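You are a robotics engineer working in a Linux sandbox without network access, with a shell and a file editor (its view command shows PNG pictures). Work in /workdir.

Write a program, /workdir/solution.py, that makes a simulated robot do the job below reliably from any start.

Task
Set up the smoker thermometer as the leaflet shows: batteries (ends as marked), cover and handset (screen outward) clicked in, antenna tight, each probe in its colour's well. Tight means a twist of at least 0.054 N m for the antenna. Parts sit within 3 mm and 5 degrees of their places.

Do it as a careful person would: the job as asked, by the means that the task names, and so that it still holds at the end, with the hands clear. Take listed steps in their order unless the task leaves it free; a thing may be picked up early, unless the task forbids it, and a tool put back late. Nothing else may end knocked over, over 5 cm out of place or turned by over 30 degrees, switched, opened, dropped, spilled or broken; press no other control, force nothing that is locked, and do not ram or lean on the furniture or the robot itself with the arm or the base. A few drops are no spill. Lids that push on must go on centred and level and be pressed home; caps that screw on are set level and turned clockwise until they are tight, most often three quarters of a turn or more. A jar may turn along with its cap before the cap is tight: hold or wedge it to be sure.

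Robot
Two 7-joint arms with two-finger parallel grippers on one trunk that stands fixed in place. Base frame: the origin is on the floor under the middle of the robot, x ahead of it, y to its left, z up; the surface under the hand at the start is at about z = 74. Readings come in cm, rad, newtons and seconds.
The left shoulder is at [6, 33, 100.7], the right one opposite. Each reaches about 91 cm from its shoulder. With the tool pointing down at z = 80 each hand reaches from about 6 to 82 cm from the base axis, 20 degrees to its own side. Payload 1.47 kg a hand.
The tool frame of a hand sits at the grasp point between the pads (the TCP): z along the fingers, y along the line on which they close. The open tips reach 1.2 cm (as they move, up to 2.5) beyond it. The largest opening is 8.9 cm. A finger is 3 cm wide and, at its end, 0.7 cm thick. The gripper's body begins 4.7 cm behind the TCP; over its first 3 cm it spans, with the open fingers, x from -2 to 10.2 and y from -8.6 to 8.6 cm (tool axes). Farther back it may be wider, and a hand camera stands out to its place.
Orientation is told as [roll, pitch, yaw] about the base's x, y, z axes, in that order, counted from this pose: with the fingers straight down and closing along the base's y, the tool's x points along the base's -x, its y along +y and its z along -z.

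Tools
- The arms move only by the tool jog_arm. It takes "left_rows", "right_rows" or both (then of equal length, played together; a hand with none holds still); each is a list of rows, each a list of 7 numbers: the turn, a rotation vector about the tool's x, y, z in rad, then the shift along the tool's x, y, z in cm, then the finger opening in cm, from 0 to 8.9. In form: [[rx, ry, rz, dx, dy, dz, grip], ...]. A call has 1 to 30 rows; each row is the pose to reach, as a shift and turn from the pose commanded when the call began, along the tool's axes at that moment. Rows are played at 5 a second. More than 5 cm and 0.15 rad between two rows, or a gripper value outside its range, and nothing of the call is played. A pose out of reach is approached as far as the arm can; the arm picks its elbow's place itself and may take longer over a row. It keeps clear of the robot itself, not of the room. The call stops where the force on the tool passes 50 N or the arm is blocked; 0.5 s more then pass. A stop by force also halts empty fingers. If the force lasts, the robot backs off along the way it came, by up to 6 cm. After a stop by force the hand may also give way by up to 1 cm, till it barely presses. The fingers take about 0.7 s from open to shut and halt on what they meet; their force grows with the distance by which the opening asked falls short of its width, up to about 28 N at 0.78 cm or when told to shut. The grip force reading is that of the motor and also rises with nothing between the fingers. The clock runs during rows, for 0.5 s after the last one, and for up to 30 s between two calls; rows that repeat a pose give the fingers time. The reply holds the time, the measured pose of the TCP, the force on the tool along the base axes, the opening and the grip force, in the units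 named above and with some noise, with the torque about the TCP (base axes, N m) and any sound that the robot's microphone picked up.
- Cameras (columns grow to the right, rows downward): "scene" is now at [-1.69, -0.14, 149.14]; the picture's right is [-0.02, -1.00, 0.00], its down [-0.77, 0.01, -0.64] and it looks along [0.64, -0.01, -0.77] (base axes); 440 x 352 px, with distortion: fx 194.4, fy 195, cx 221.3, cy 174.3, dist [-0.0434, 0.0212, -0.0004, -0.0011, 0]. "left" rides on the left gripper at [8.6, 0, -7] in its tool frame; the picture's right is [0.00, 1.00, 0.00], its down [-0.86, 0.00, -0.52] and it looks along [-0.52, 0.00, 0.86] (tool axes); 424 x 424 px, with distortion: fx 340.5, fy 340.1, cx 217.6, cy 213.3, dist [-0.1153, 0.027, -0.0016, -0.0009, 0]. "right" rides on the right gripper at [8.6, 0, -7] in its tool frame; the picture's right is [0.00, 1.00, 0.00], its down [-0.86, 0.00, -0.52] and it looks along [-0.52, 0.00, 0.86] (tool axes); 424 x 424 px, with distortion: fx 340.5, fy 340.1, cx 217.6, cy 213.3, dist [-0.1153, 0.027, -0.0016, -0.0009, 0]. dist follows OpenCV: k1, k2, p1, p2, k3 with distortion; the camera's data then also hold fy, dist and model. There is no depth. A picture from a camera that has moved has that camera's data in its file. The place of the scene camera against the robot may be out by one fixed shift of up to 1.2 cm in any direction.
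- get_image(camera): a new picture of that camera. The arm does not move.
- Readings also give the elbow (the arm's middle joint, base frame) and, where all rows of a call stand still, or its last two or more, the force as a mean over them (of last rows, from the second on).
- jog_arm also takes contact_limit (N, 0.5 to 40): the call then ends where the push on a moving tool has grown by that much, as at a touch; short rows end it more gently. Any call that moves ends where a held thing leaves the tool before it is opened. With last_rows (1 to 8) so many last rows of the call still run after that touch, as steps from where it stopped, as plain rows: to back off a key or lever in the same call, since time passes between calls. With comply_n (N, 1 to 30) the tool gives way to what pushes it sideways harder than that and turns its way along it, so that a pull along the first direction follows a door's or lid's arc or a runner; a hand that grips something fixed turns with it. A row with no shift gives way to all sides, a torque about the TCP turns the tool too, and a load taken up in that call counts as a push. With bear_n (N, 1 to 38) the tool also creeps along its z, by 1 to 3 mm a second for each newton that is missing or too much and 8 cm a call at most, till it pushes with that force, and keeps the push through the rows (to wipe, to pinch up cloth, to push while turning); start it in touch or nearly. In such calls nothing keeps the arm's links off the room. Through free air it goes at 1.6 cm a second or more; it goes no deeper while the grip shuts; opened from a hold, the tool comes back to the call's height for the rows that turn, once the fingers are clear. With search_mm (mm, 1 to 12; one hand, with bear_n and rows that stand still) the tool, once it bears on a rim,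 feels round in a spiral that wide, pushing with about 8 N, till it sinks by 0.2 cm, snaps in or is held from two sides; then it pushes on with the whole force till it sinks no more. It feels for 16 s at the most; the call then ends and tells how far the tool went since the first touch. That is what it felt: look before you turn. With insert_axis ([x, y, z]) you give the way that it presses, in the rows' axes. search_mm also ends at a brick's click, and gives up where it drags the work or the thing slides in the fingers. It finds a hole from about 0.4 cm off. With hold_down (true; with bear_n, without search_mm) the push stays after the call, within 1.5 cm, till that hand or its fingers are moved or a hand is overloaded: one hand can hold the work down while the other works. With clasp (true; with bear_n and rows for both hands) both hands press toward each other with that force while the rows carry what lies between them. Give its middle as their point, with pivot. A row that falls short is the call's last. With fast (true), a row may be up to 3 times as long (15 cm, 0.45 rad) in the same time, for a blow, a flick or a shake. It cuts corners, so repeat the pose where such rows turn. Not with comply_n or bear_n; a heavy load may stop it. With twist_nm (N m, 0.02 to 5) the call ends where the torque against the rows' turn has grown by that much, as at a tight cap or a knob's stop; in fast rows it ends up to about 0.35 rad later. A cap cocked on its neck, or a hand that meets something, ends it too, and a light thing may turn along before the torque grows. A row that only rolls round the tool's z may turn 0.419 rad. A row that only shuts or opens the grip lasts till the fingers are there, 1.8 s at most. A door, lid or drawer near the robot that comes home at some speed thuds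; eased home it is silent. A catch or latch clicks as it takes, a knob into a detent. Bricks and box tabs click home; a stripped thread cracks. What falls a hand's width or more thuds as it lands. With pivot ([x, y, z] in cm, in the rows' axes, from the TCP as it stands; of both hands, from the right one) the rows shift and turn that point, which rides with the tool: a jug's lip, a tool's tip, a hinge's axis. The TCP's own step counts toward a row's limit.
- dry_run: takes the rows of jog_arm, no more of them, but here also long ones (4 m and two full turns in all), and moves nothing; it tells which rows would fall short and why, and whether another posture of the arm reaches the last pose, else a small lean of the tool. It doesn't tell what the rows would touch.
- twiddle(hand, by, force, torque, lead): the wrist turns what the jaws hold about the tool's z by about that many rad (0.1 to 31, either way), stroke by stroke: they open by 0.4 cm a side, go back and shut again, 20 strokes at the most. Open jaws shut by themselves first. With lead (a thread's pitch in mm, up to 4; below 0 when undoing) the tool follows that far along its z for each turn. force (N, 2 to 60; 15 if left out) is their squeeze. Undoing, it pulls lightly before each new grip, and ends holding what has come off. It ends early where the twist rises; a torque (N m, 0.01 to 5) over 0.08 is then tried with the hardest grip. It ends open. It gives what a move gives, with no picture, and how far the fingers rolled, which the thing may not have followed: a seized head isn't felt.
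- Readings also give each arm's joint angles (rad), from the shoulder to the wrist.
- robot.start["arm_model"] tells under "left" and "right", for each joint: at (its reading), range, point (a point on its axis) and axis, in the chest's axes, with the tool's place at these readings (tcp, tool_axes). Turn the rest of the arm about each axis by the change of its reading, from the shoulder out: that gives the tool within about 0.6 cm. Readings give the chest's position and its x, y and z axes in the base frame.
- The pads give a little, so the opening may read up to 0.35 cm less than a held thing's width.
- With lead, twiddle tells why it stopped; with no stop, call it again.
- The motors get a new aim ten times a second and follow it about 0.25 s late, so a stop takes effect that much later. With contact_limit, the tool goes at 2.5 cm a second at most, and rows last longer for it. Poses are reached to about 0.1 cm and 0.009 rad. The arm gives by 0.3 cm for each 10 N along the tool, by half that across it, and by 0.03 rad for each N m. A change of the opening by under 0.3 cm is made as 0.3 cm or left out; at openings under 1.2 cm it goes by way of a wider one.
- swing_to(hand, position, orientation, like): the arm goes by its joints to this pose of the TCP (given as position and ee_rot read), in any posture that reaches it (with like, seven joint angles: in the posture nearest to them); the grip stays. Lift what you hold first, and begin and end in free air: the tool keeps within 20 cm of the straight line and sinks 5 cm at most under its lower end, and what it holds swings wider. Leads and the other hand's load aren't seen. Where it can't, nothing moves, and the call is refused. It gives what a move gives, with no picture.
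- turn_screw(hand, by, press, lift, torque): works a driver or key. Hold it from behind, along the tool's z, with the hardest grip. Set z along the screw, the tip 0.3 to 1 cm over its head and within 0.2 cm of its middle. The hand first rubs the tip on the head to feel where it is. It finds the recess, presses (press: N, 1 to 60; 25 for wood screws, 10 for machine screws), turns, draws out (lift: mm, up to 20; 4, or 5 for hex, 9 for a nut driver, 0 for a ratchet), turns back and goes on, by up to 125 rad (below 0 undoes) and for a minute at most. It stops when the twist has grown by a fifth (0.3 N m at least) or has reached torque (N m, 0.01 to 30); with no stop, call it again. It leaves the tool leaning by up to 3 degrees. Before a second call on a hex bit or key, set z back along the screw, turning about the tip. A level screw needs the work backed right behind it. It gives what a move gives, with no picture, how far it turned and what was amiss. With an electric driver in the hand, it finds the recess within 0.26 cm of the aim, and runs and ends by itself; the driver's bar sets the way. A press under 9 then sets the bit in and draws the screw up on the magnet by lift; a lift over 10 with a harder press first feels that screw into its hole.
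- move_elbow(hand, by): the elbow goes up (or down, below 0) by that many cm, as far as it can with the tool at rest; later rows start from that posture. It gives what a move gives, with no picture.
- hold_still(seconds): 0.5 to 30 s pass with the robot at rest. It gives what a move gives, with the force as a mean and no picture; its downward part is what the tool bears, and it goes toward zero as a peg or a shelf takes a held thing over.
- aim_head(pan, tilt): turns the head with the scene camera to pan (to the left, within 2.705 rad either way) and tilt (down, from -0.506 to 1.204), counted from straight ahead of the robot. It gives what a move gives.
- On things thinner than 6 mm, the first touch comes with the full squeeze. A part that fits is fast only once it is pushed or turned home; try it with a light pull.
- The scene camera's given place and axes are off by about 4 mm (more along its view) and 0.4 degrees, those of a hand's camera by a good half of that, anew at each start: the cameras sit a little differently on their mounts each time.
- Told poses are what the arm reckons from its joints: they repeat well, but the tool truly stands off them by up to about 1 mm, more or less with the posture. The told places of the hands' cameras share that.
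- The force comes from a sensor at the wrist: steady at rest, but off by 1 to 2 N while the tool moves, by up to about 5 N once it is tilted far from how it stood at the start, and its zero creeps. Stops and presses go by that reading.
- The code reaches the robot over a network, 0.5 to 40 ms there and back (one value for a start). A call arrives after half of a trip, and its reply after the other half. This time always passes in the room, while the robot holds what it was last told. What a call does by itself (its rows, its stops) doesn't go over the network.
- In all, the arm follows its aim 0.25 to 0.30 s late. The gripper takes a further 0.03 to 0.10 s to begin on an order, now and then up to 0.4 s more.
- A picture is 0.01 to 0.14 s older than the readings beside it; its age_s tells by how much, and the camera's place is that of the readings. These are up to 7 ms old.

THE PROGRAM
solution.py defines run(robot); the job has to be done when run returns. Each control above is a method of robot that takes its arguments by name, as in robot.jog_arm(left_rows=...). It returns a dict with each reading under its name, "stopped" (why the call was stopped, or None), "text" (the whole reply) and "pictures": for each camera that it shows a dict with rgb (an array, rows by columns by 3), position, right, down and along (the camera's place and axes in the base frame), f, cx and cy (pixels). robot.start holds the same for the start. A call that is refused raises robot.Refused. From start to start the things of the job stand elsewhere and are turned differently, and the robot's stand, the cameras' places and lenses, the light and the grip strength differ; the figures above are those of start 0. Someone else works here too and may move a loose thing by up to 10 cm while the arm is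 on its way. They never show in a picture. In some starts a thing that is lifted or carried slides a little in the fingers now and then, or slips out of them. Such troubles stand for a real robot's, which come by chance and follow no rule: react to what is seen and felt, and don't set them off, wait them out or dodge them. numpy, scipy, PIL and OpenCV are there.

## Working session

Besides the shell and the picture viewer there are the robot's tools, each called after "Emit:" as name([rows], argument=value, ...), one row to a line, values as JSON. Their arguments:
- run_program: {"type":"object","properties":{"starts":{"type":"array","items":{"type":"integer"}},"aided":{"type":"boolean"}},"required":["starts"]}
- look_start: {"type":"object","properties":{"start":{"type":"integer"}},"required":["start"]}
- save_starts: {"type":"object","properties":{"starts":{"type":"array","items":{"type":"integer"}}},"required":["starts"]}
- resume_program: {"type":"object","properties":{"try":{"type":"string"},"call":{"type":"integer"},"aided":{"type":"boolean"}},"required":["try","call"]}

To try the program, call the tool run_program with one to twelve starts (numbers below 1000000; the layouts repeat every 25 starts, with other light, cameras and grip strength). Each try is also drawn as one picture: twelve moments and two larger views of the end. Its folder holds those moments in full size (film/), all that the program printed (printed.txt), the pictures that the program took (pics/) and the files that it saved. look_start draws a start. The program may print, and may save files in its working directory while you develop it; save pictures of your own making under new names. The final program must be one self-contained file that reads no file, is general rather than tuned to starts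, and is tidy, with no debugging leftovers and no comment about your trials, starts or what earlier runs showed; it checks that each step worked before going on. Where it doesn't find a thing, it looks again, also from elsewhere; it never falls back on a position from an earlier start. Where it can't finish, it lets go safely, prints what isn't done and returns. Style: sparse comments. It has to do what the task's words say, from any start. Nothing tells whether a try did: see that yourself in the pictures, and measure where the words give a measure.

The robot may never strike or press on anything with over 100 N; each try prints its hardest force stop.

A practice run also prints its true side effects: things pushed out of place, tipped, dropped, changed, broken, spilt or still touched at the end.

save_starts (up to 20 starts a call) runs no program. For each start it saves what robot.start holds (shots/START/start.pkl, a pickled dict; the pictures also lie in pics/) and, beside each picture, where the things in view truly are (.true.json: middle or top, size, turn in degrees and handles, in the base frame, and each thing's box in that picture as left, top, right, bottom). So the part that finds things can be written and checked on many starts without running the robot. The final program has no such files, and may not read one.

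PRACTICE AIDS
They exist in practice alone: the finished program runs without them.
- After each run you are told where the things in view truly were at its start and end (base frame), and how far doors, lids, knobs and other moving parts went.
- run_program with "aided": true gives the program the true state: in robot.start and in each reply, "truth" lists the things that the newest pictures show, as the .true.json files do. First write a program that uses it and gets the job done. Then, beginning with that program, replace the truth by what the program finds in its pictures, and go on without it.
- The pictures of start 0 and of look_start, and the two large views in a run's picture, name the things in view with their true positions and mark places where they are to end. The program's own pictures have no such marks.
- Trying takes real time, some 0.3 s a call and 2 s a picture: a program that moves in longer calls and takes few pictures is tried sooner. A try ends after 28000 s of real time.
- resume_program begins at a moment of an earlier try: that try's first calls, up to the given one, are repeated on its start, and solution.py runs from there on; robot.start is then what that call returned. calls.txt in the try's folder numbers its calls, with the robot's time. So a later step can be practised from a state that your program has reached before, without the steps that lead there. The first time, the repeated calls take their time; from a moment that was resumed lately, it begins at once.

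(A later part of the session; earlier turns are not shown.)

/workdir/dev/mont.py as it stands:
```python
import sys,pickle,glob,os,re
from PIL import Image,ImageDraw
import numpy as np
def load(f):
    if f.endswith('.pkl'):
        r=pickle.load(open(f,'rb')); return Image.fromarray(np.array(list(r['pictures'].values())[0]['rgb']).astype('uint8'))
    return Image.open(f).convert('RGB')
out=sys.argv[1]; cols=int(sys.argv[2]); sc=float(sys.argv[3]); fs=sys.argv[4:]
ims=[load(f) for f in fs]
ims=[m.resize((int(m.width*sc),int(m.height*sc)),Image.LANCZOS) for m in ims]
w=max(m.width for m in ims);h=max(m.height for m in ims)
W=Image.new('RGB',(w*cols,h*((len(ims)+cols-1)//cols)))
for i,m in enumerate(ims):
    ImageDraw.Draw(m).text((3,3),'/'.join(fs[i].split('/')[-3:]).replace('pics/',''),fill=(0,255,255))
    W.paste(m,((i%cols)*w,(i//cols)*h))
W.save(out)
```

View /workdir/v/a.png

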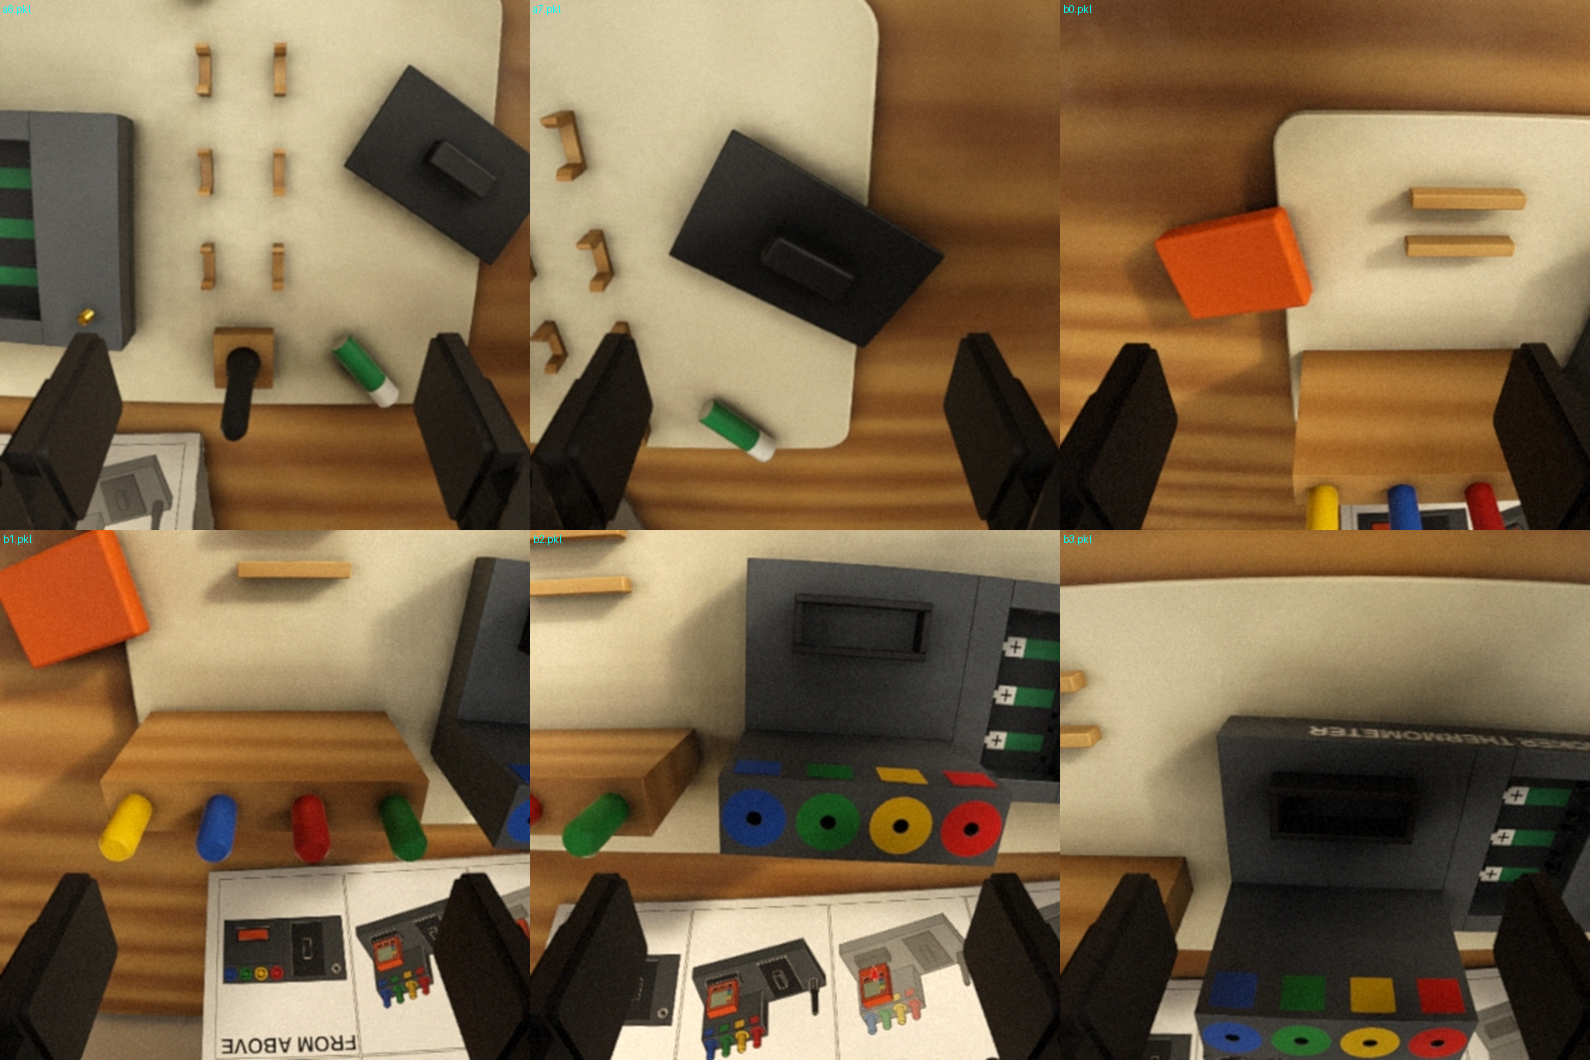

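View /workdir/runs/005_start0/film.png

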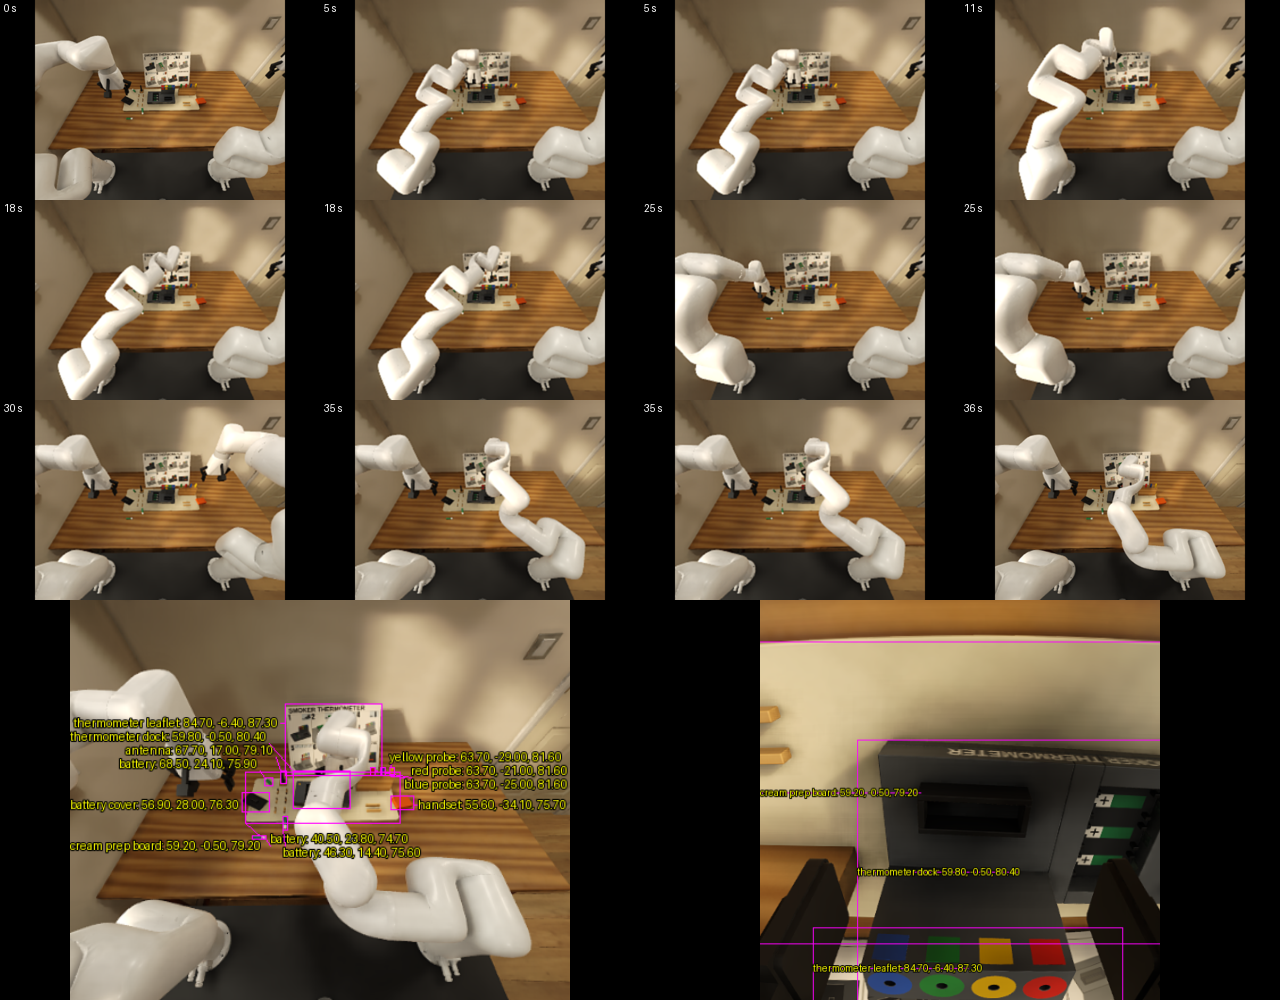

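```bash
cd /workdir; cat > dev/cam0.py <<'E'
import numpy as np, cv2, pickle
def proj(c,P):
    P=np.asarray(P,float); d=P-c['position']
    x=d@c['right'];y=d@c['down'];z=d@c['along']
    x=x/z;y=y/z;k1,k2,p1,p2,k3=c['dist'];r2=x*x+y*y
    f=1+k1*r2+k2*r2*r2+k3*r2**3
    return np.stack([c['cx']+c['f']*(x*f+2*p1*x*y+p2*(r2+2*x*x)),c['cy']+c['fy']*(y*f+p1*(r2+2*y*y)+2*p2*x*y)],-1)
def ortho(c,x0,x1,y0,y1,z,s):
    X,Y=np.meshgrid(np.arange(x1,x0,-1/s),np.arange(y1,y0,-1/s),indexing='ij')
    uv=proj(c,np.stack([X,Y,X*0+z],-1)).astype('f4')
    return cv2.remap(np.asarray(c['rgb']),uv[...,0],uv[...,1],cv2.INTER_CUBIC)
E
python3 -c "
import sys; sys.path.insert(0,'dev')
from cam0 import *
ims=[]
for s in range(25):
    d=pickle.load(open(f'shots/{s}/start.pkl','rb'));c=d['pictures']['scene']
    m=ortho(c,38,100,-50,50,76,3.9); cv2.putText(m,str(s),(3,15),0,0.6,(0,255,255),2); ims.append(m)
    if s<6: print(s,c['rgb'].shape,c['position'],c['f'],c['dist'],[(k,d['pictures'][k]['f'],d['pictures'][k]['rgb'].shape,d['pictures'][k]['dist'][0]) for k in ('left','right')])
ims+= [ims[0]*0]*3
W=np.vstack([np.hstack(ims[i:i+4]) for i in range(0,28,4)])
cv2.imwrite('v/a.png',W[...,::-1])
"
```

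```text
0 (352, 440, 3) [-1.6900e+00 -1.4000e-01  1.4914e+02] 194.4 [-0.0434  0.0212 -0.0004 -0.0011  0.    ] [('left', 340.5, (424, 424, 3), np.float64(-0.1153)), ('right', 340.5, (424, 424, 3), np.float64(-0.1153))]
1 (352, 440, 3) [ -1.88  -0.87 148.95] 230.3 [-0.0434  0.0212 -0.0004 -0.0011  0.    ] [('left', 340.5, (424, 424, 3), np.float64(-0.1153)), ('right', 340.5, (424, 424, 3), np.float64(-0.1153))]
2 (352, 440, 3) [-6.9000e-01 -3.0000e-02  1.5077e+02] 188.5 [-0.0434  0.0212 -0.0004 -0.0011  0.    ] [('left', 340.5, (424, 424, 3), np.float64(-0.1153)), ('right', 340.5, (424, 424, 3), np.float64(-0.1153))]
3 (352, 440, 3) [ -1.3   -0.33 149.71] 214.6 [-0.0434  0.0212 -0.0004 -0.0011  0.    ] [('left', 340.5, (424, 424, 3), np.float64(-0.1153)), ('right', 340.5, (424, 424, 3), np.float64(-0.1153))]
4 (352, 440, 3) [ -1.76   1.23 149.17] 194.6 [-0.0434  0.0212 -0.0004 -0.0011  0.    ] [('left', 340.5, (424, 424, 3), np.float64(-0.1153)), ('right', 340.5, (424, 424, 3), np.float64(-0.1153))]
5 (352, 440, 3) [ -1.46  -0.24 149.46] 187.2 [-0.0434  0.0212 -0.0004 -0.0011  0.    ] [('left', 340.5, (424, 424, 3), np.float64(-0.1153)), ('right', 340.5, (424, 424, 3), np.float64(-0.1153))]
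```

View /workdir/v/a.png

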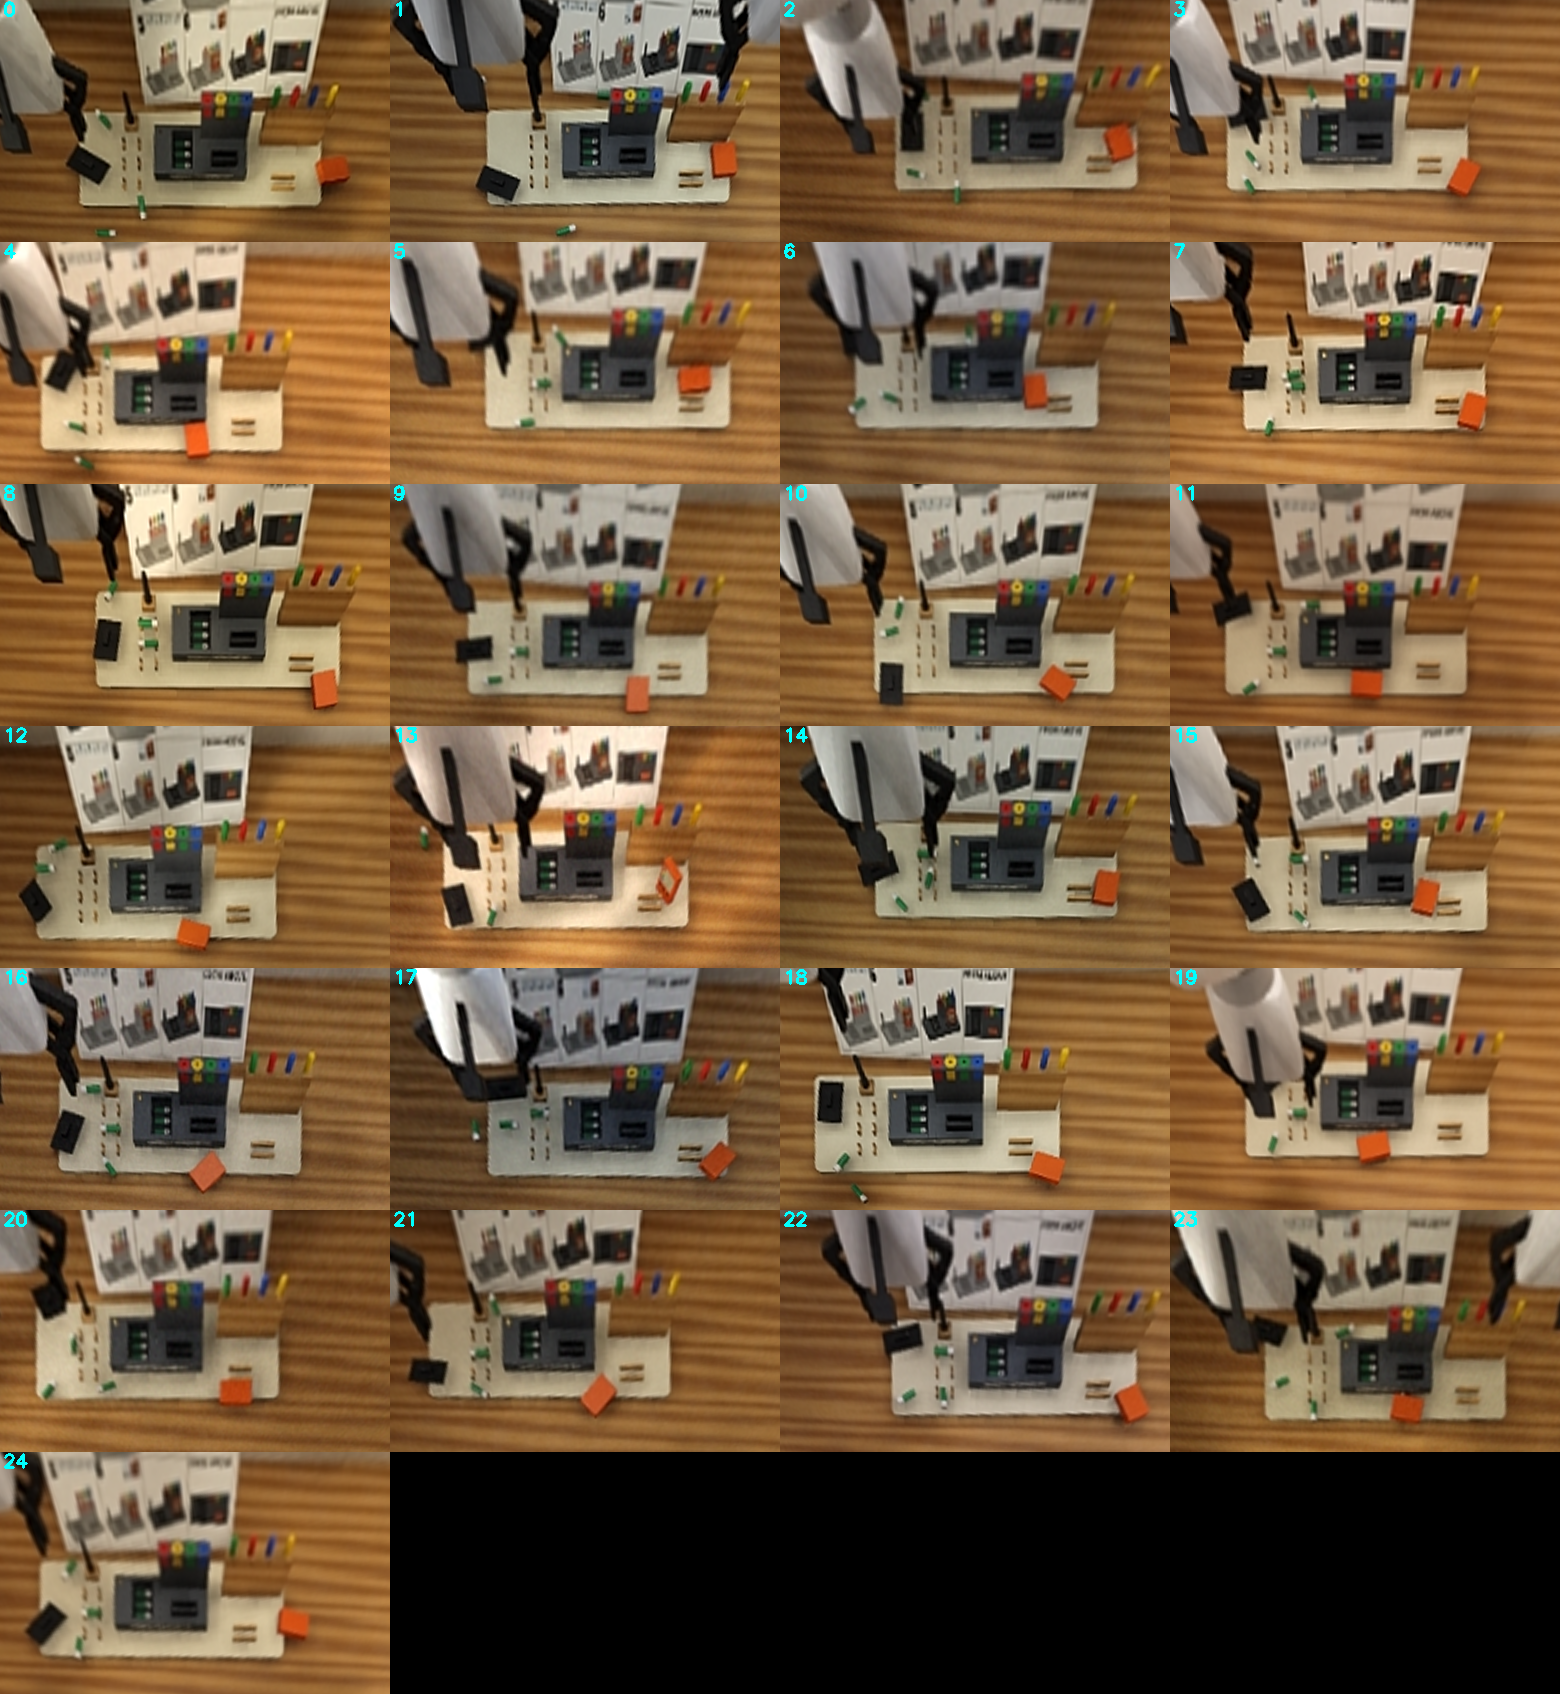

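```bash
cd /workdir; cat > dev/k0.py <<'E'
import numpy as np, cv2, pickle
from scipy.spatial.transform import Rotation
DOWN=np.diag([-1.,1.,-1.])
def rot(v): return cv2.Rodrigues(np.asarray(v,float))[0]
def rotvec(R): return Rotation.from_matrix(R).as_rotvec()
def rz(a): return rot([0,0,a])
def pose(R=np.eye(3),p=(0,0,0)):
    T=np.eye(4);T[:3,:3]=R;T[:3,3]=p;return T
def inv(T): return pose(T[:3,:3].T,-T[:3,:3].T@T[:3,3])
def tool(yaw=0,pitch=0,roll=0): return Rotation.from_euler('xyz',[roll,pitch,yaw]).as_matrix()@DOWN
def swing_twist(R):
    z=-R[:,2]; ax=np.cross([0,0,1],z); s=np.linalg.norm(ax)
    sw=ax/s*np.arctan2(s,z[2]) if s>1e-9 else np.zeros(3)
    M=rot(sw).T@R@DOWN
    return sw,np.arctan2(M[1,0],M[0,0])
def wrap(a): return (a+np.pi)%(2*np.pi)-np.pi
def between(A,B,turns=0,step=4.0,rstep=0.12):
    s0,t0=swing_twist(A[:3,:3]);s1,t1=swing_twist(B[:3,:3]);dt=wrap(t1-t0)+2*np.pi*turns
    d=B[:3,3]-A[:3,3]
    n=int(max(1,np.ceil(np.linalg.norm(d)/step),np.ceil((abs(dt)+np.linalg.norm(s1-s0))/rstep)))
    return [pose(rot(s0+(s1-s0)*u)@rz(t0+dt*u)@DOWN,A[:3,3]+d*u) for u in np.arange(1,n+1)/n]
class Chain:
    def __init__(s,m,chest):
        s.at=np.array(m['at']);s.lo,s.hi=np.array(m['range']).T
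        s.pt=np.array(m['point'])@chest[:3,:3].T+chest[:3,3]; ax=np.array(m['axis'])@chest[:3,:3].T
        s.ax=ax/np.linalg.norm(ax,axis=1)[:,None]
        s.T0=chest@pose(Rotation.from_matrix(np.array(m['tool_axes']).T).as_matrix(),m['tcp'])
    def fk(s,q):
        R=np.eye(3);p=np.zeros(3);A=np.empty((7,3));P=np.empty((7,3))
        for i in range(7):
            A[i]=R@s.ax[i];P[i]=R@s.pt[i]+p
            R=R@rot(s.ax[i]*(q[i]-s.at[i]));p=P[i]-R@s.pt[i]
        T=pose(R,p)@s.T0
        return T,np.vstack([np.cross(A,T[:3,3]-P).T,20*A.T]),P
    def ik(s,q,T,it=12):
        q=np.array(q,float)
        for _ in range(it):
            F,J,_=s.fk(q)
            e=np.r_[T[:3,3]-F[:3,3],20*cv2.Rodrigues(T[:3,:3]@F[:3,:3].T)[0].ravel()]
            if np.linalg.norm(e)<0.02: break
            dq=J.T@np.linalg.solve(J@J.T+0.5*np.eye(6),e)
            q=np.clip(q+dq*min(1,0.5/np.abs(dq).max()),s.lo,s.hi)
        return q,np.linalg.norm(e)
class Arm:
    def __init__(s,bot,side):
        s.bot=bot;s.side=side;st=bot.last;s.grip=8.9
        s.chain=Chain(st['arm_model'][side],pose(np.array(st['chest axes']).T,st['chest position']))
    def read(s,k): return np.array(s.bot.last[s.side+'_'+k],float)
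    @property
    def T(s):
        r=s.read('ee_rot'); return pose(tool(r[2],r[1],r[0]),s.read('position'))
    @property
    def q(s): return s.read('joint angles')
    def play(s,Ts,grip=None,**k):
        if grip is not None: s.grip=grip
        for i in range(0,len(Ts),20):
            A=inv(s.T); rows=[[*rotvec((A@T)[:3,:3]),*(A@T)[:3,3],s.grip] for T in Ts[i:i+20]]
            r=s.bot.last=s.bot.robot.jog_arm(**{s.side+'_rows':np.array(rows).tolist()},**k)
            if r['stopped']: print('STOP',s.side,r['stopped']); break
        return r
    def go(s,T,grip=None,**k):
        best=None
        for turns in (0,1,-1):
            Ts=between(s.T,T,turns);q=s.q;err=0
            for X in Ts: q,e=s.chain.ik(q,X);err=max(err,e)
            m=3.05-abs(q[6])
            c=err*10+len(Ts)*0.01+(5 if m<0.1 else 0)
            if best is None or c<best[0]: best=c,Ts,q,err
        r=s.play(best[1],grip,**k)
        print('go',s.side,np.round(T[:3,3],1),'err %.2f'%best[3],'miss',np.round(s.T[:3,3]-T[:3,3],2),np.round(rotvec(s.T[:3,:3]@T[:3,:3].T),3),'\n   pred',np.round(best[2],2),'\n   real',np.round(s.q,2))
        return r
    def snap(s,name=None):
        r=s.bot.robot.get_image(camera=s.side)
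        c=r['pictures'][s.side]; c['T']=s.T; c['width']=float(s.read('grip_width')); c['truth']=r.get('truth'); c['side']=s.side
        c['TL']=s.bot.L.T; c['TR']=s.bot.R.T; c['wL']=float(s.bot.L.read('grip_width'));c['wR']=float(s.bot.R.read('grip_width'))
        if name: pickle.dump(c,open(name+'.pkl','wb'))
        return c
    def look(s,target,dist,R,name=None,grip=None):
        cam=np.array(target,float)-R@np.array([-0.516,0,0.8565])*dist
        s.go(pose(R,cam-R@np.array([8.6,0,-7])),grip)
        return s.snap(name)
class Bot:
    def __init__(s,robot):
        s.robot=robot;s.last=robot.start;s.L=Arm(s,'left');s.R=Arm(s,'right')
E
cat dev/k0.py > solution.py; cat >> solution.py <<'E'
def run(robot):
    b=Bot(robot);L=b.L;R=b.R
    D=np.array([59.2,-0.5,75.2]);rad=np.radians
    n=[0]
    def lk(a,t,d,yaw,pitch=0,roll=0,grip=None):
        a.look(D+t,d,tool(rad(yaw),rad(pitch),rad(roll)),'%s%02d'%(a.side[0],n[0]),grip);n[0]+=1
    lk(L,[0,2,3],28,0,0)
    print(b.last['text'])
    lk(L,[0,2,3],25,0,31)
    lk(L,[0,6,3],25,90,10)
    lk(L,[0,2,3],26,180,0)
    lk(L,[0,2,3],26,270,0)
    lk(L,[0,6,3],16,270,0)
    lk(L,[3,12,3],25,270,-30)
    lk(L,[0,20,1],26,270,20)
    lk(L,[-2,26,1],26,200,0)
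    lk(L,[2,20,1],26,90,0)
    lk(L,[2,20,1],26,0,0)
    lk(L,[3,14,3],24,0,-30)
    lk(L,[-3,0,4],28,0,-30)
    L.go(pose(tool(0),D+[-20,30,30]))
    R.go(pose(tool(0),D+[-10,-30,30]))
    lk(R,[0,-20,3],30,0,0)
    lk(R,[0,-20,3],30,0,31)
    lk(R,[0,-20,3],30,0,-25)
    lk(R,[0,-8,5],25,0,0)
    lk(R,[0,-6,5],25,0,31)
    lk(R,[0,-6,5],25,-90,0)
    lk(R,[0,-20,5],28,-90,0)
    lk(R,[0,-20,5],28,-180,0)
    lk(R,[0,-6,5],27,-180,0)
    lk(R,[0,-6,5],27,-270,0)
    lk(R,[0,-22,5],27,-270,0)
    # the right hand looks at the left one
    R.go(pose(tool(0),D+[-15,-30,35]))
    P=np.array([45,12,100.])
    L.go(pose(tool(0),P))
    R.look(P+[0,0,7],32,tool(rad(90),rad(-45)),'g0')
    L.go(pose(tool(rad(90)),P)); R.snap('g1')
    L.go(pose(tool(rad(90)),P),grip=3); R.snap('g2'); L.snap('f3')
    L.go(pose(tool(rad(270)),P),grip=3); R.snap('g3')
    for i,g in enumerate([0,1.4,5.6,8.9]):
        L.play([L.T],grip=g); R.snap('g%d'%(4+i)); L.snap('f%d'%(4+i)); print(g,L.read('grip_width'),L.read('finger_force'))
    L.go(pose(tool(rad(180)),P),grip=1.4); R.snap('g8')
E
```

```text
(no output)
```

Emit:
run_program(starts=[0], aided=true)

```text
start 0: the program ran to its end; ended at 157 s after 87 calls; force stops 0; side effects: none; picture: runs/006_start0/film.png
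truly, at the start (base frame, cm): red probe middle [63.7, -21.0, 81.6], turned -90.0 degrees; yellow probe middle [63.7, -29.0, 81.6], turned -90.0 degrees; green probe middle [63.7, -17.0, 81.6], turned -90.0 degrees; blue probe middle [63.7, -25.0, 81.6], turned -90.0 degrees; battery middle [40.5, 23.8, 74.7], turned -90.0 degrees; battery middle [46.3, 14.4, 75.6], turned -172.0 degrees; battery middle [68.5, 24.1, 75.9], turned 41.0 degrees; battery cover middle [56.9, 28.0, 76.3], turned 148.0 degrees; antenna middle [67.7, 17.0, 79.1], turned -90.0 degrees; handset middle [55.6, -34.1, 75.7], turned 15.0 degrees; thermometer dock middle [59.2, -0.5, 80.4], turned -90.0 degrees; cream prep board middle [59.2, -0.5, 79.2], turned -90.0 degrees
truly, at the end (base frame, cm): red probe middle [63.7, -21.0, 81.6], turned -90.0 degrees; yellow probe middle [63.7, -29.0, 81.6], turned -90.0 degrees; green probe middle [63.7, -17.0, 81.6], turned -90.0 degrees; blue probe middle [63.7, -25.0, 81.6], turned -90.0 degrees; battery middle [40.5, 23.8, 74.7], turned -90.0 degrees; battery middle [46.3, 14.4, 75.6], turned -172.0 degrees; battery middle [68.5, 24.1, 75.9], turned 41.0 degrees; battery cover middle [56.9, 28.0, 76.3], turned 148.0 degrees; antenna middle [67.7, 17.0, 79.1], turned -90.0 degrees; handset middle [55.6, -34.1, 75.7], turned 15.0 degrees; thermometer dock middle [59.2, -0.5, 80.4], turned -90.0 degrees; cream prep board middle [59.2, -0.5, 79.2], turned -90.0 degrees
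2.2 94.6] err 30.56 miss [-0.03 -0.01  0.08] [ 0.002 -0.    -0.005] 
   pred [ 0.5   1.71 -0.05 -0.05  0.07  2.47 -1.01] 
   real [ 0.67  0.52 -0.2   1.4   0.1   1.23 -1.1 ]
go right [ 59.2 -14.7  97.2] err 0.00 miss [ 0.08 -0.03  0.06] [ 0.002 -0.    -0.   ] 
   pred [ 0.55  0.32 -0.26  1.63  0.09  1.2  -1.3 ] 
   real [ 0.53  0.32 -0.24  1.63  0.08  1.2  -1.29]
go right [ 65.  -20.5  97.2] err 0.01 miss [0.03 0.06 0.08] [-0.003  0.004  0.002] 
   pred [ 0.56  0.5  -0.48  1.4   0.23  1.29  0.07] 
   real [ 0.57  0.51 -0.49  1.4   0.24  1.3   0.07]
go right [64.5 -6.5 96.3] err 0.00 miss [-0.09  0.03 -0.08] [-0.002 -0.002  0.005] 
   pred [ 0.69  0.67 -0.42  1.16  0.26  1.36  0.29] 
   real [ 0.68  0.66 -0.4   1.18  0.25  1.35  0.3 ]
go right [ 59.2 -11.8  96.3] err 0.02 miss [-0.01  0.    0.  ] [-0.002  0.003 -0.004] 
   pred [ 0.96  0.44 -0.72  1.59  0.3   1.23  1.75] 
   real [ 0.97  0.44 -0.74  1.59  0.31  1.23  1.75]
go right [ 59.2 -27.8  96.3] err 0.00 miss [ 0.06 -0.03 -0.11] [ 0.    -0.005  0.   ] 
   pred [ 0.84  0.31 -0.84  1.77  0.25  1.17  1.49] 
   real [ 0.85  0.31 -0.85  1.78  0.25  1.16  1.49]
go right [ 44.2 -30.5 110.2] err 0.02 miss [-0.01  0.01 -0.01] [-0.005 -0.003 -0.   ] 
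   pred [ 1.13 -0.51 -0.8   1.96 -0.36  1.56 -2.73] 
   real [ 1.16 -0.53 -0.81  1.96 -0.38  1.57 -2.71]
go left [ 45.  12. 100.] err 0.00 miss [-0.03  0.01  0.16] [-0.007 -0.002 -0.   ] 
   pred [ 1.58  1.56 -2.2   1.93  1.3   2.15  2.7 ] 
   real [ 1.58  1.54 -2.2   1.94  1.3   2.14  2.7 ]
go right [ 45.   -8.  115.8] err 0.02 miss [-0.01  0.04  0.02] [-0.001 -0.001 -0.   ] 
   pred [ 0.57 -0.29 -0.28  2.    0.71  1.25  1.68] 
   real [ 0.54 -0.28 -0.26  2.    0.72  1.25  1.68]
go left [ 45.  12. 100.] err 0.01 miss [-0.04 -0.05 -0.03] [-0.003 -0.     0.   ] 
   pred [ 1.92  0.96 -1.92  1.99  0.88  1.59 -1.76] 
   real [ 1.91  0.98 -1.93  1.99  0.9   1.61 -1.78]
go left [ 45.  12. 100.] err 0.00 miss [-0.04 -0.01 -0.04] [-0.005  0.002  0.   ] 
   pred [ 1.9   0.98 -1.93  1.99  0.89  1.61 -1.78] 
   real [ 1.91  0.98 -1.93  1.99  0.9   1.61 -1.78]
go left [ 45.  12. 100.] err 0.01 miss [ 0.04 -0.05  0.  ] [-0.002  0.    -0.001] 
   pred [ 1.67  1.43 -2.12  1.94  1.21  2.01  1.17] 
   real [ 1.66  1.43 -2.12  1.94  1.21  2.01  1.17]
0 0.0 20.6
1.4 1.4 0.0
5.6 5.6 0.0
8.9 8.88 0.1
go left [ 45.  12. 100.] err 0.00 miss [-0.05 -0.03 -0.04] [-0.002  0.005 -0.002] 
   pred [ 1.77  1.24 -2.02  1.96  1.08  1.83 -0.33] 
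   real [ 1.78  1.23 -2.02  1.96  1.07  1.83 -0.33]
```

```bash
cd /workdir/runs/006_start0; cat printed.txt | head -120
```

```text
go left [53.4  1.5 95.2] err 0.01 miss [-0.05  0.03 -0.09] [ 0.002  0.002 -0.   ] 
   pred [ 1.26  0.47 -0.83  1.63  0.37  1.21 -2.79] 
   real [ 1.22  0.45 -0.78  1.63  0.33  1.2  -2.77]
time_s: 2.4
left_position: [53.3, 1.53, 95.09]
left_ee_rot: [0.002, 0.002, 0.0]
left_force: [0.0, 0.1, -0.1]
left_torque: [-0.02, 0.01, -0.01]
left_grip_width: 8.88
left_finger_force: 0.0
left_joint angles: [1.223, 0.45, -0.778, 1.632, 0.333, 1.201, -2.772]
left_elbow: [15.0, 19.11, 125.51]
right_position: [45.93, -65.68, 110.01]
right_ee_rot: [0.0, 0.0, -0.002]
right_force: [-0.4, -0.3, 0.2]
right_torque: [0.05, -0.06, 0.0]
right_grip_width: 8.88
right_finger_force: 0.1
right_joint angles: [-0.363, 0.152, -0.361, 1.485, 0.052, 1.515, 2.419]
right_elbow: [13.99, -37.99, 128.89]
left joints allow a turn about the tool's z of: [0.349, -6.283]
chest position: [-0.01, -0.01, 100.72]
chest axes: [[1.0, -0.0001, 0.0], [0.0001, 1.0, 0.0], [0.0, 0.0, 1.0]]
head pan, tilt: [-0.016, 0.88]
go left [62.9  1.5 92.8] err 6.96 miss [-3.46 -0.06  0.94] [-0.003 -0.197 -0.003] 
   pred [ 0.48  1.   -0.25  0.69  0.4   1.96 -2.8 ] 
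   real [ 0.58  1.11 -0.52  0.43  0.6   1.97 -2.74]
go left [59.2  3.8 93.1] err 0.02 miss [-0.04  0.03 -0.06] [0.002 0.002 0.002] 
   pred [ 1.18  0.65 -0.98  1.55  0.75  1.23 -1.53] 
   real [ 1.16  0.63 -0.94  1.56  0.71  1.21 -1.51]
go left [64.   1.5 93.5] err 0.00 miss [ 0.   -0.03  0.07] [0.002 0.    0.004] 
   pred [ 1.03  0.99 -1.1   1.05  0.84  1.52  0.14] 
   real [ 1.03  0.99 -1.1   1.05  0.84  1.52  0.15]
go left [59.2  6.3 93.5] err 0.02 miss [-0.04  0.05 -0.05] [ 0.002 -0.001 -0.002] 
   pred [ 1.34  0.98 -1.41  1.47  0.97  1.5   1.51] 
   real [ 1.34  0.99 -1.42  1.47  0.97  1.5   1.5 ]
go left [59.2  5.2 84.9] err 0.00 miss [ 0.08 -0.04  0.01] [-0.003 -0.002 -0.001] 
   pred [ 1.34  1.09 -1.32  1.55  1.07  1.36  1.48] 
   real [ 1.34  1.09 -1.32  1.55  1.08  1.36  1.48]
go left [62.2 22.4 88.5] err 0.00 miss [-0.05 -0.25 -0.01] [-0.001  0.003 -0.007] 
   pred [ 0.9   0.83 -1.23  1.72  1.28  1.52  0.93] 
   real [ 0.9   0.84 -1.23  1.71  1.28  1.52  0.93]
go left [59.2 18.8 92.2] err 0.00 miss [0.06 0.32 0.03] [-0.    -0.004  0.007] 
   pred [ 1.36  1.12 -1.53  1.6   0.78  1.45  1.38] 
   real [ 1.36  1.12 -1.53  1.61  0.78  1.44  1.38]
go left [61.7 27.1 91.5] err 0.00 miss [ 0.   -0.05 -0.02] [-0.002 -0.001  0.002] 
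   pred [ 1.06  0.76 -1.26  1.7   0.75  1.27 -0.02] 
   real [ 1.07  0.77 -1.28  1.7   0.77  1.28 -0.03]
go left [61.2 14.7 91.5] err 0.01 miss [-0.05 -0.01  0.02] [ 0.007  0.004 -0.002] 
   pred [ 1.04  0.6  -0.92  1.62  0.51  1.18 -1.57] 
   real [ 1.03  0.6  -0.91  1.61  0.5   1.18 -1.56]
go left [56.4 19.5 91.5] err 0.02 miss [0.05 0.02 0.13] [ 0.002  0.002 -0.   ] 
   pred [ 1.41  1.11 -1.65  1.83  1.11  1.53  2.71] 
   real [ 1.4   1.1  -1.65  1.83  1.09  1.52  2.71]
go left [52.1 13.5 88. ] err 0.00 miss [-0.   -0.04 -0.03] [ 0.003 -0.005 -0.   ] 
   pred [ 1.99  1.34 -1.66  2.36  1.57  0.98  2.7 ] 
   real [ 1.99  1.37 -1.66  2.36  1.58  1.    2.7 ]
go left [42.6 -0.5 91. ] err 0.01 miss [0.04 0.01 0.03] [-0.002 -0.     0.001] 
   pred [ 2.38  1.06 -1.64  2.31  1.05  0.76 -2.98] 
   real [ 2.39  1.   -1.62  2.32  1.    0.72 -2.94]
go left [ 39.2  29.5 105.2] err 0.02 miss [ 0.   -0.04  0.07] [0.005 0.004 0.002] 
   pred [ 1.45  1.41 -2.35  2.14  0.95  2.09  2.22] 
   real [ 1.46  1.41 -2.35  2.14  0.94  2.09  2.22]
go right [ 49.2 -30.5 105.2] err 0.15 miss [ 0.06  0.02 -0.04] [-0.004  0.005  0.004] 
   pred [ 0.23 -0.16 -0.16  1.97 -0.03  1.33 -3.05] 
   real [ 0.23 -0.15 -0.16  1.96 -0.03  1.34 -3.06]
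go right [ 52.3 -20.5  96.9] err 0.00 miss [ 0.07 -0.03  0.15] [ 0.006 -0.004 -0.005] 
   pred [ 0.32  0.03 -0.06  2.    0.    1.11 -2.88] 
   real [ 0.32  0.03 -0.06  2.    0.01  1.11 -2.88]
go right [ 62.9 -20.5  97.8] err 2.91 miss [-1.63 -0.02 -0.14] [-0.    -0.085 -0.003] 
   pred [ 0.16  0.84  0.02  0.81  0.08  2.01 -2.95] 
   real [ 0.2   0.92 -0.04  0.62  0.12  2.05 -2.94]
go right [ 45.1 -20.5  92.2] err 0.02 miss [-0.01 -0.02 -0.01] [-0.004  0.007 -0.002] 
   pred [ 0.29 -0.37  0.05  2.7  -0.31  0.42 -2.54] 
   real [ 0.32 -0.37  0.01  2.7  -0.33  0.43 -2.53]
go right [54.9 -8.5 94.6] err 0.01 miss [-0.07  0.16  0.19] [0.004 0.    0.005] 
   pred [ 0.45  0.27  0.01  1.76 -0.    1.11 -2.67] 
   real [ 0.44  0.27  0.03  1.76 -0.    1.11 -2.68]
go right [62.9 -6.5 94.8] err 5.52 miss [-2.25 -0.68 -0.16] [ 0.002 -0.155  0.001] 
   pred [ 0.34  1.3   0.18  0.08  0.05  2.25 -2.67] 
   real [ 0.36  1.13  0.06  0.33  0.11  2.04 -2.71]
go right [59.2 -2.2 94.6] err 30.56 miss [-0.03 -0.01  0.08] [ 0.002 -0.    -0.005] 
   pred [ 0.5   1.71 -0.05 -0.05  0.07  2.47 -1.01] 
   real [ 0.67  0.52 -0.2   1.4   0.1   1.23 -1.1 ]
go right [ 59.2 -14.7  97.2] err 0.00 miss [ 0.08 -0.03  0.06] [ 0.002 -0.    -0.   ] 
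   pred [ 0.55  0.32 -0.26  1.63  0.09  1.2  -1.3 ] 
   real [ 0.53  0.32 -0.24  1.63  0.08  1.2  -1.29]
go right [ 65.  -20.5  97.2] err 0.01 miss [0.03 0.06 0.08] [-0.003  0.004  0.002] 
   pred [ 0.56  0.5  -0.48  1.4   0.23  1.29  0.07] 
   real [ 0.57  0.51 -0.49  1.4   0.24  1.3   0.07]
go right [64.5 -6.5 96.3] err 0.00 miss [-0.09  0.03 -0.08] [-0.002 -0.002  0.005] 
   pred [ 0.69  0.67 -0.42  1.16  0.26  1.36  0.29] 
   real [ 0.68  0.66 -0.4   1.18  0.25  1.35  0.3 ]
go right [ 59.2 -11.8  96.3] err 0.02 miss [-0.01  0.    0.  ] [-0.002  0.003 -0.004] 
   pred [ 0.96  0.44 -0.72  1.59  0.3   1.23  1.75] 
   real [ 0.97  0.44 -0.74  1.59  0.31  1.23  1.75]
go right [ 59.2 -27.8  96.3] err 0.00 miss [ 0.06 -0.03 -0.11] [ 0.    -0.005  0.   ] 
   pred [ 0.84  0.31 -0.84  1.77  0.25  1.17  1.49] 
   real [ 0.85  0.31 -0.85  1.78  0.25  1.16  1.49]
go right [ 44.2 -30.5 110.2] err 0.02 miss [-0.01  0.01 -0.01] [-0.005 -0.003 -0.   ] 
   pred [ 1.13 -0.51 -0.8   1.96 -0.36  1.56 -2.73] 
   real [ 1.16 -0.53 -0.81  1.96 -0.38  1.57 -2.71]
go left [ 45.  12. 100.] err 0.00 miss [-0.03  0.01  0.16] [-0.007 -0.002 -0.   ] 
   pred [ 1.58  1.56 -2.2   1.93  1.3   2.15  2.7 ] 
   real [ 1.58  1.54 -2.2   1.94  1.3   2.14  2.7 ]
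go right [ 45.   -8.  115.8] err 0.02 miss [-0.01  0.04  0.02] [-0.001 -0.001 -0.   ] 
   pred [ 0.57 -0.29 -0.28  2.    0.71  1.25  1.68] 
   real [ 0.54 -0.28 -0.26  2.    0.72  1.25  1.68]
go left [ 45.  12. 100.] err 0.01 miss [-0.04 -0.05 -0.03] [-0.003 -0.     0.   ] 
   pred [ 1.92  0.96 -1.92  1.99  0.88  1.59 -1.76] 
   real [ 1.91  0.98 -1.93  1.99  0.9   1.61 -1.78]
go left [ 45.  12. 100.] err 0.00 miss [-0.04 -0.01 -0.04] [-0.005  0.002  0.   ] 
   pred [ 1.9   0.98 -1.93  1.99  0.89  1.61 -1.78] 
   real [ 1.91  0.98 -1.93  1.99  0.9   1.61 -1.78]
go left [ 45.  12. 100.] err 0.01 miss [ 0.04 -0.05  0.  ] [-0.002  0.    -0.001] 
   pred [ 1.67  1.43 -2.12  1.94  1.21  2.01  1.17] 
   real [ 1.66  1.43 -2.12  1.94  1.21  2.01  1.17]
0 0.0 20.6
1.4 1.4 0.0
5.6 5.6 0.0
```

```bash
cd /workdir; sed -i "s/r=pickle.load(open(f,'rb')); return Image.fromarray(np.array(list(r\['pictures'\].values())\[0\]\['rgb'\]).astype('uint8'))/r=pickle.load(open(f,'rb')); r=list(r['pictures'].values())[0] if 'pictures' in r else r; return Image.fromarray(np.array(r['rgb']).astype('uint8'))/" dev/mont.py; cd runs/006_start0; python3 ../../dev/mont.py ../../v/a.png 4 0.9 l??.pkl r1[3-5].pkl;  python3 ../../dev/mont.py ../../v/b.png 4 0.9 r1[6-9].pkl r2?.pkl g[0-4].pkl g8.pkl f4.pkl f5.pkl
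```

```text
(no output)
```

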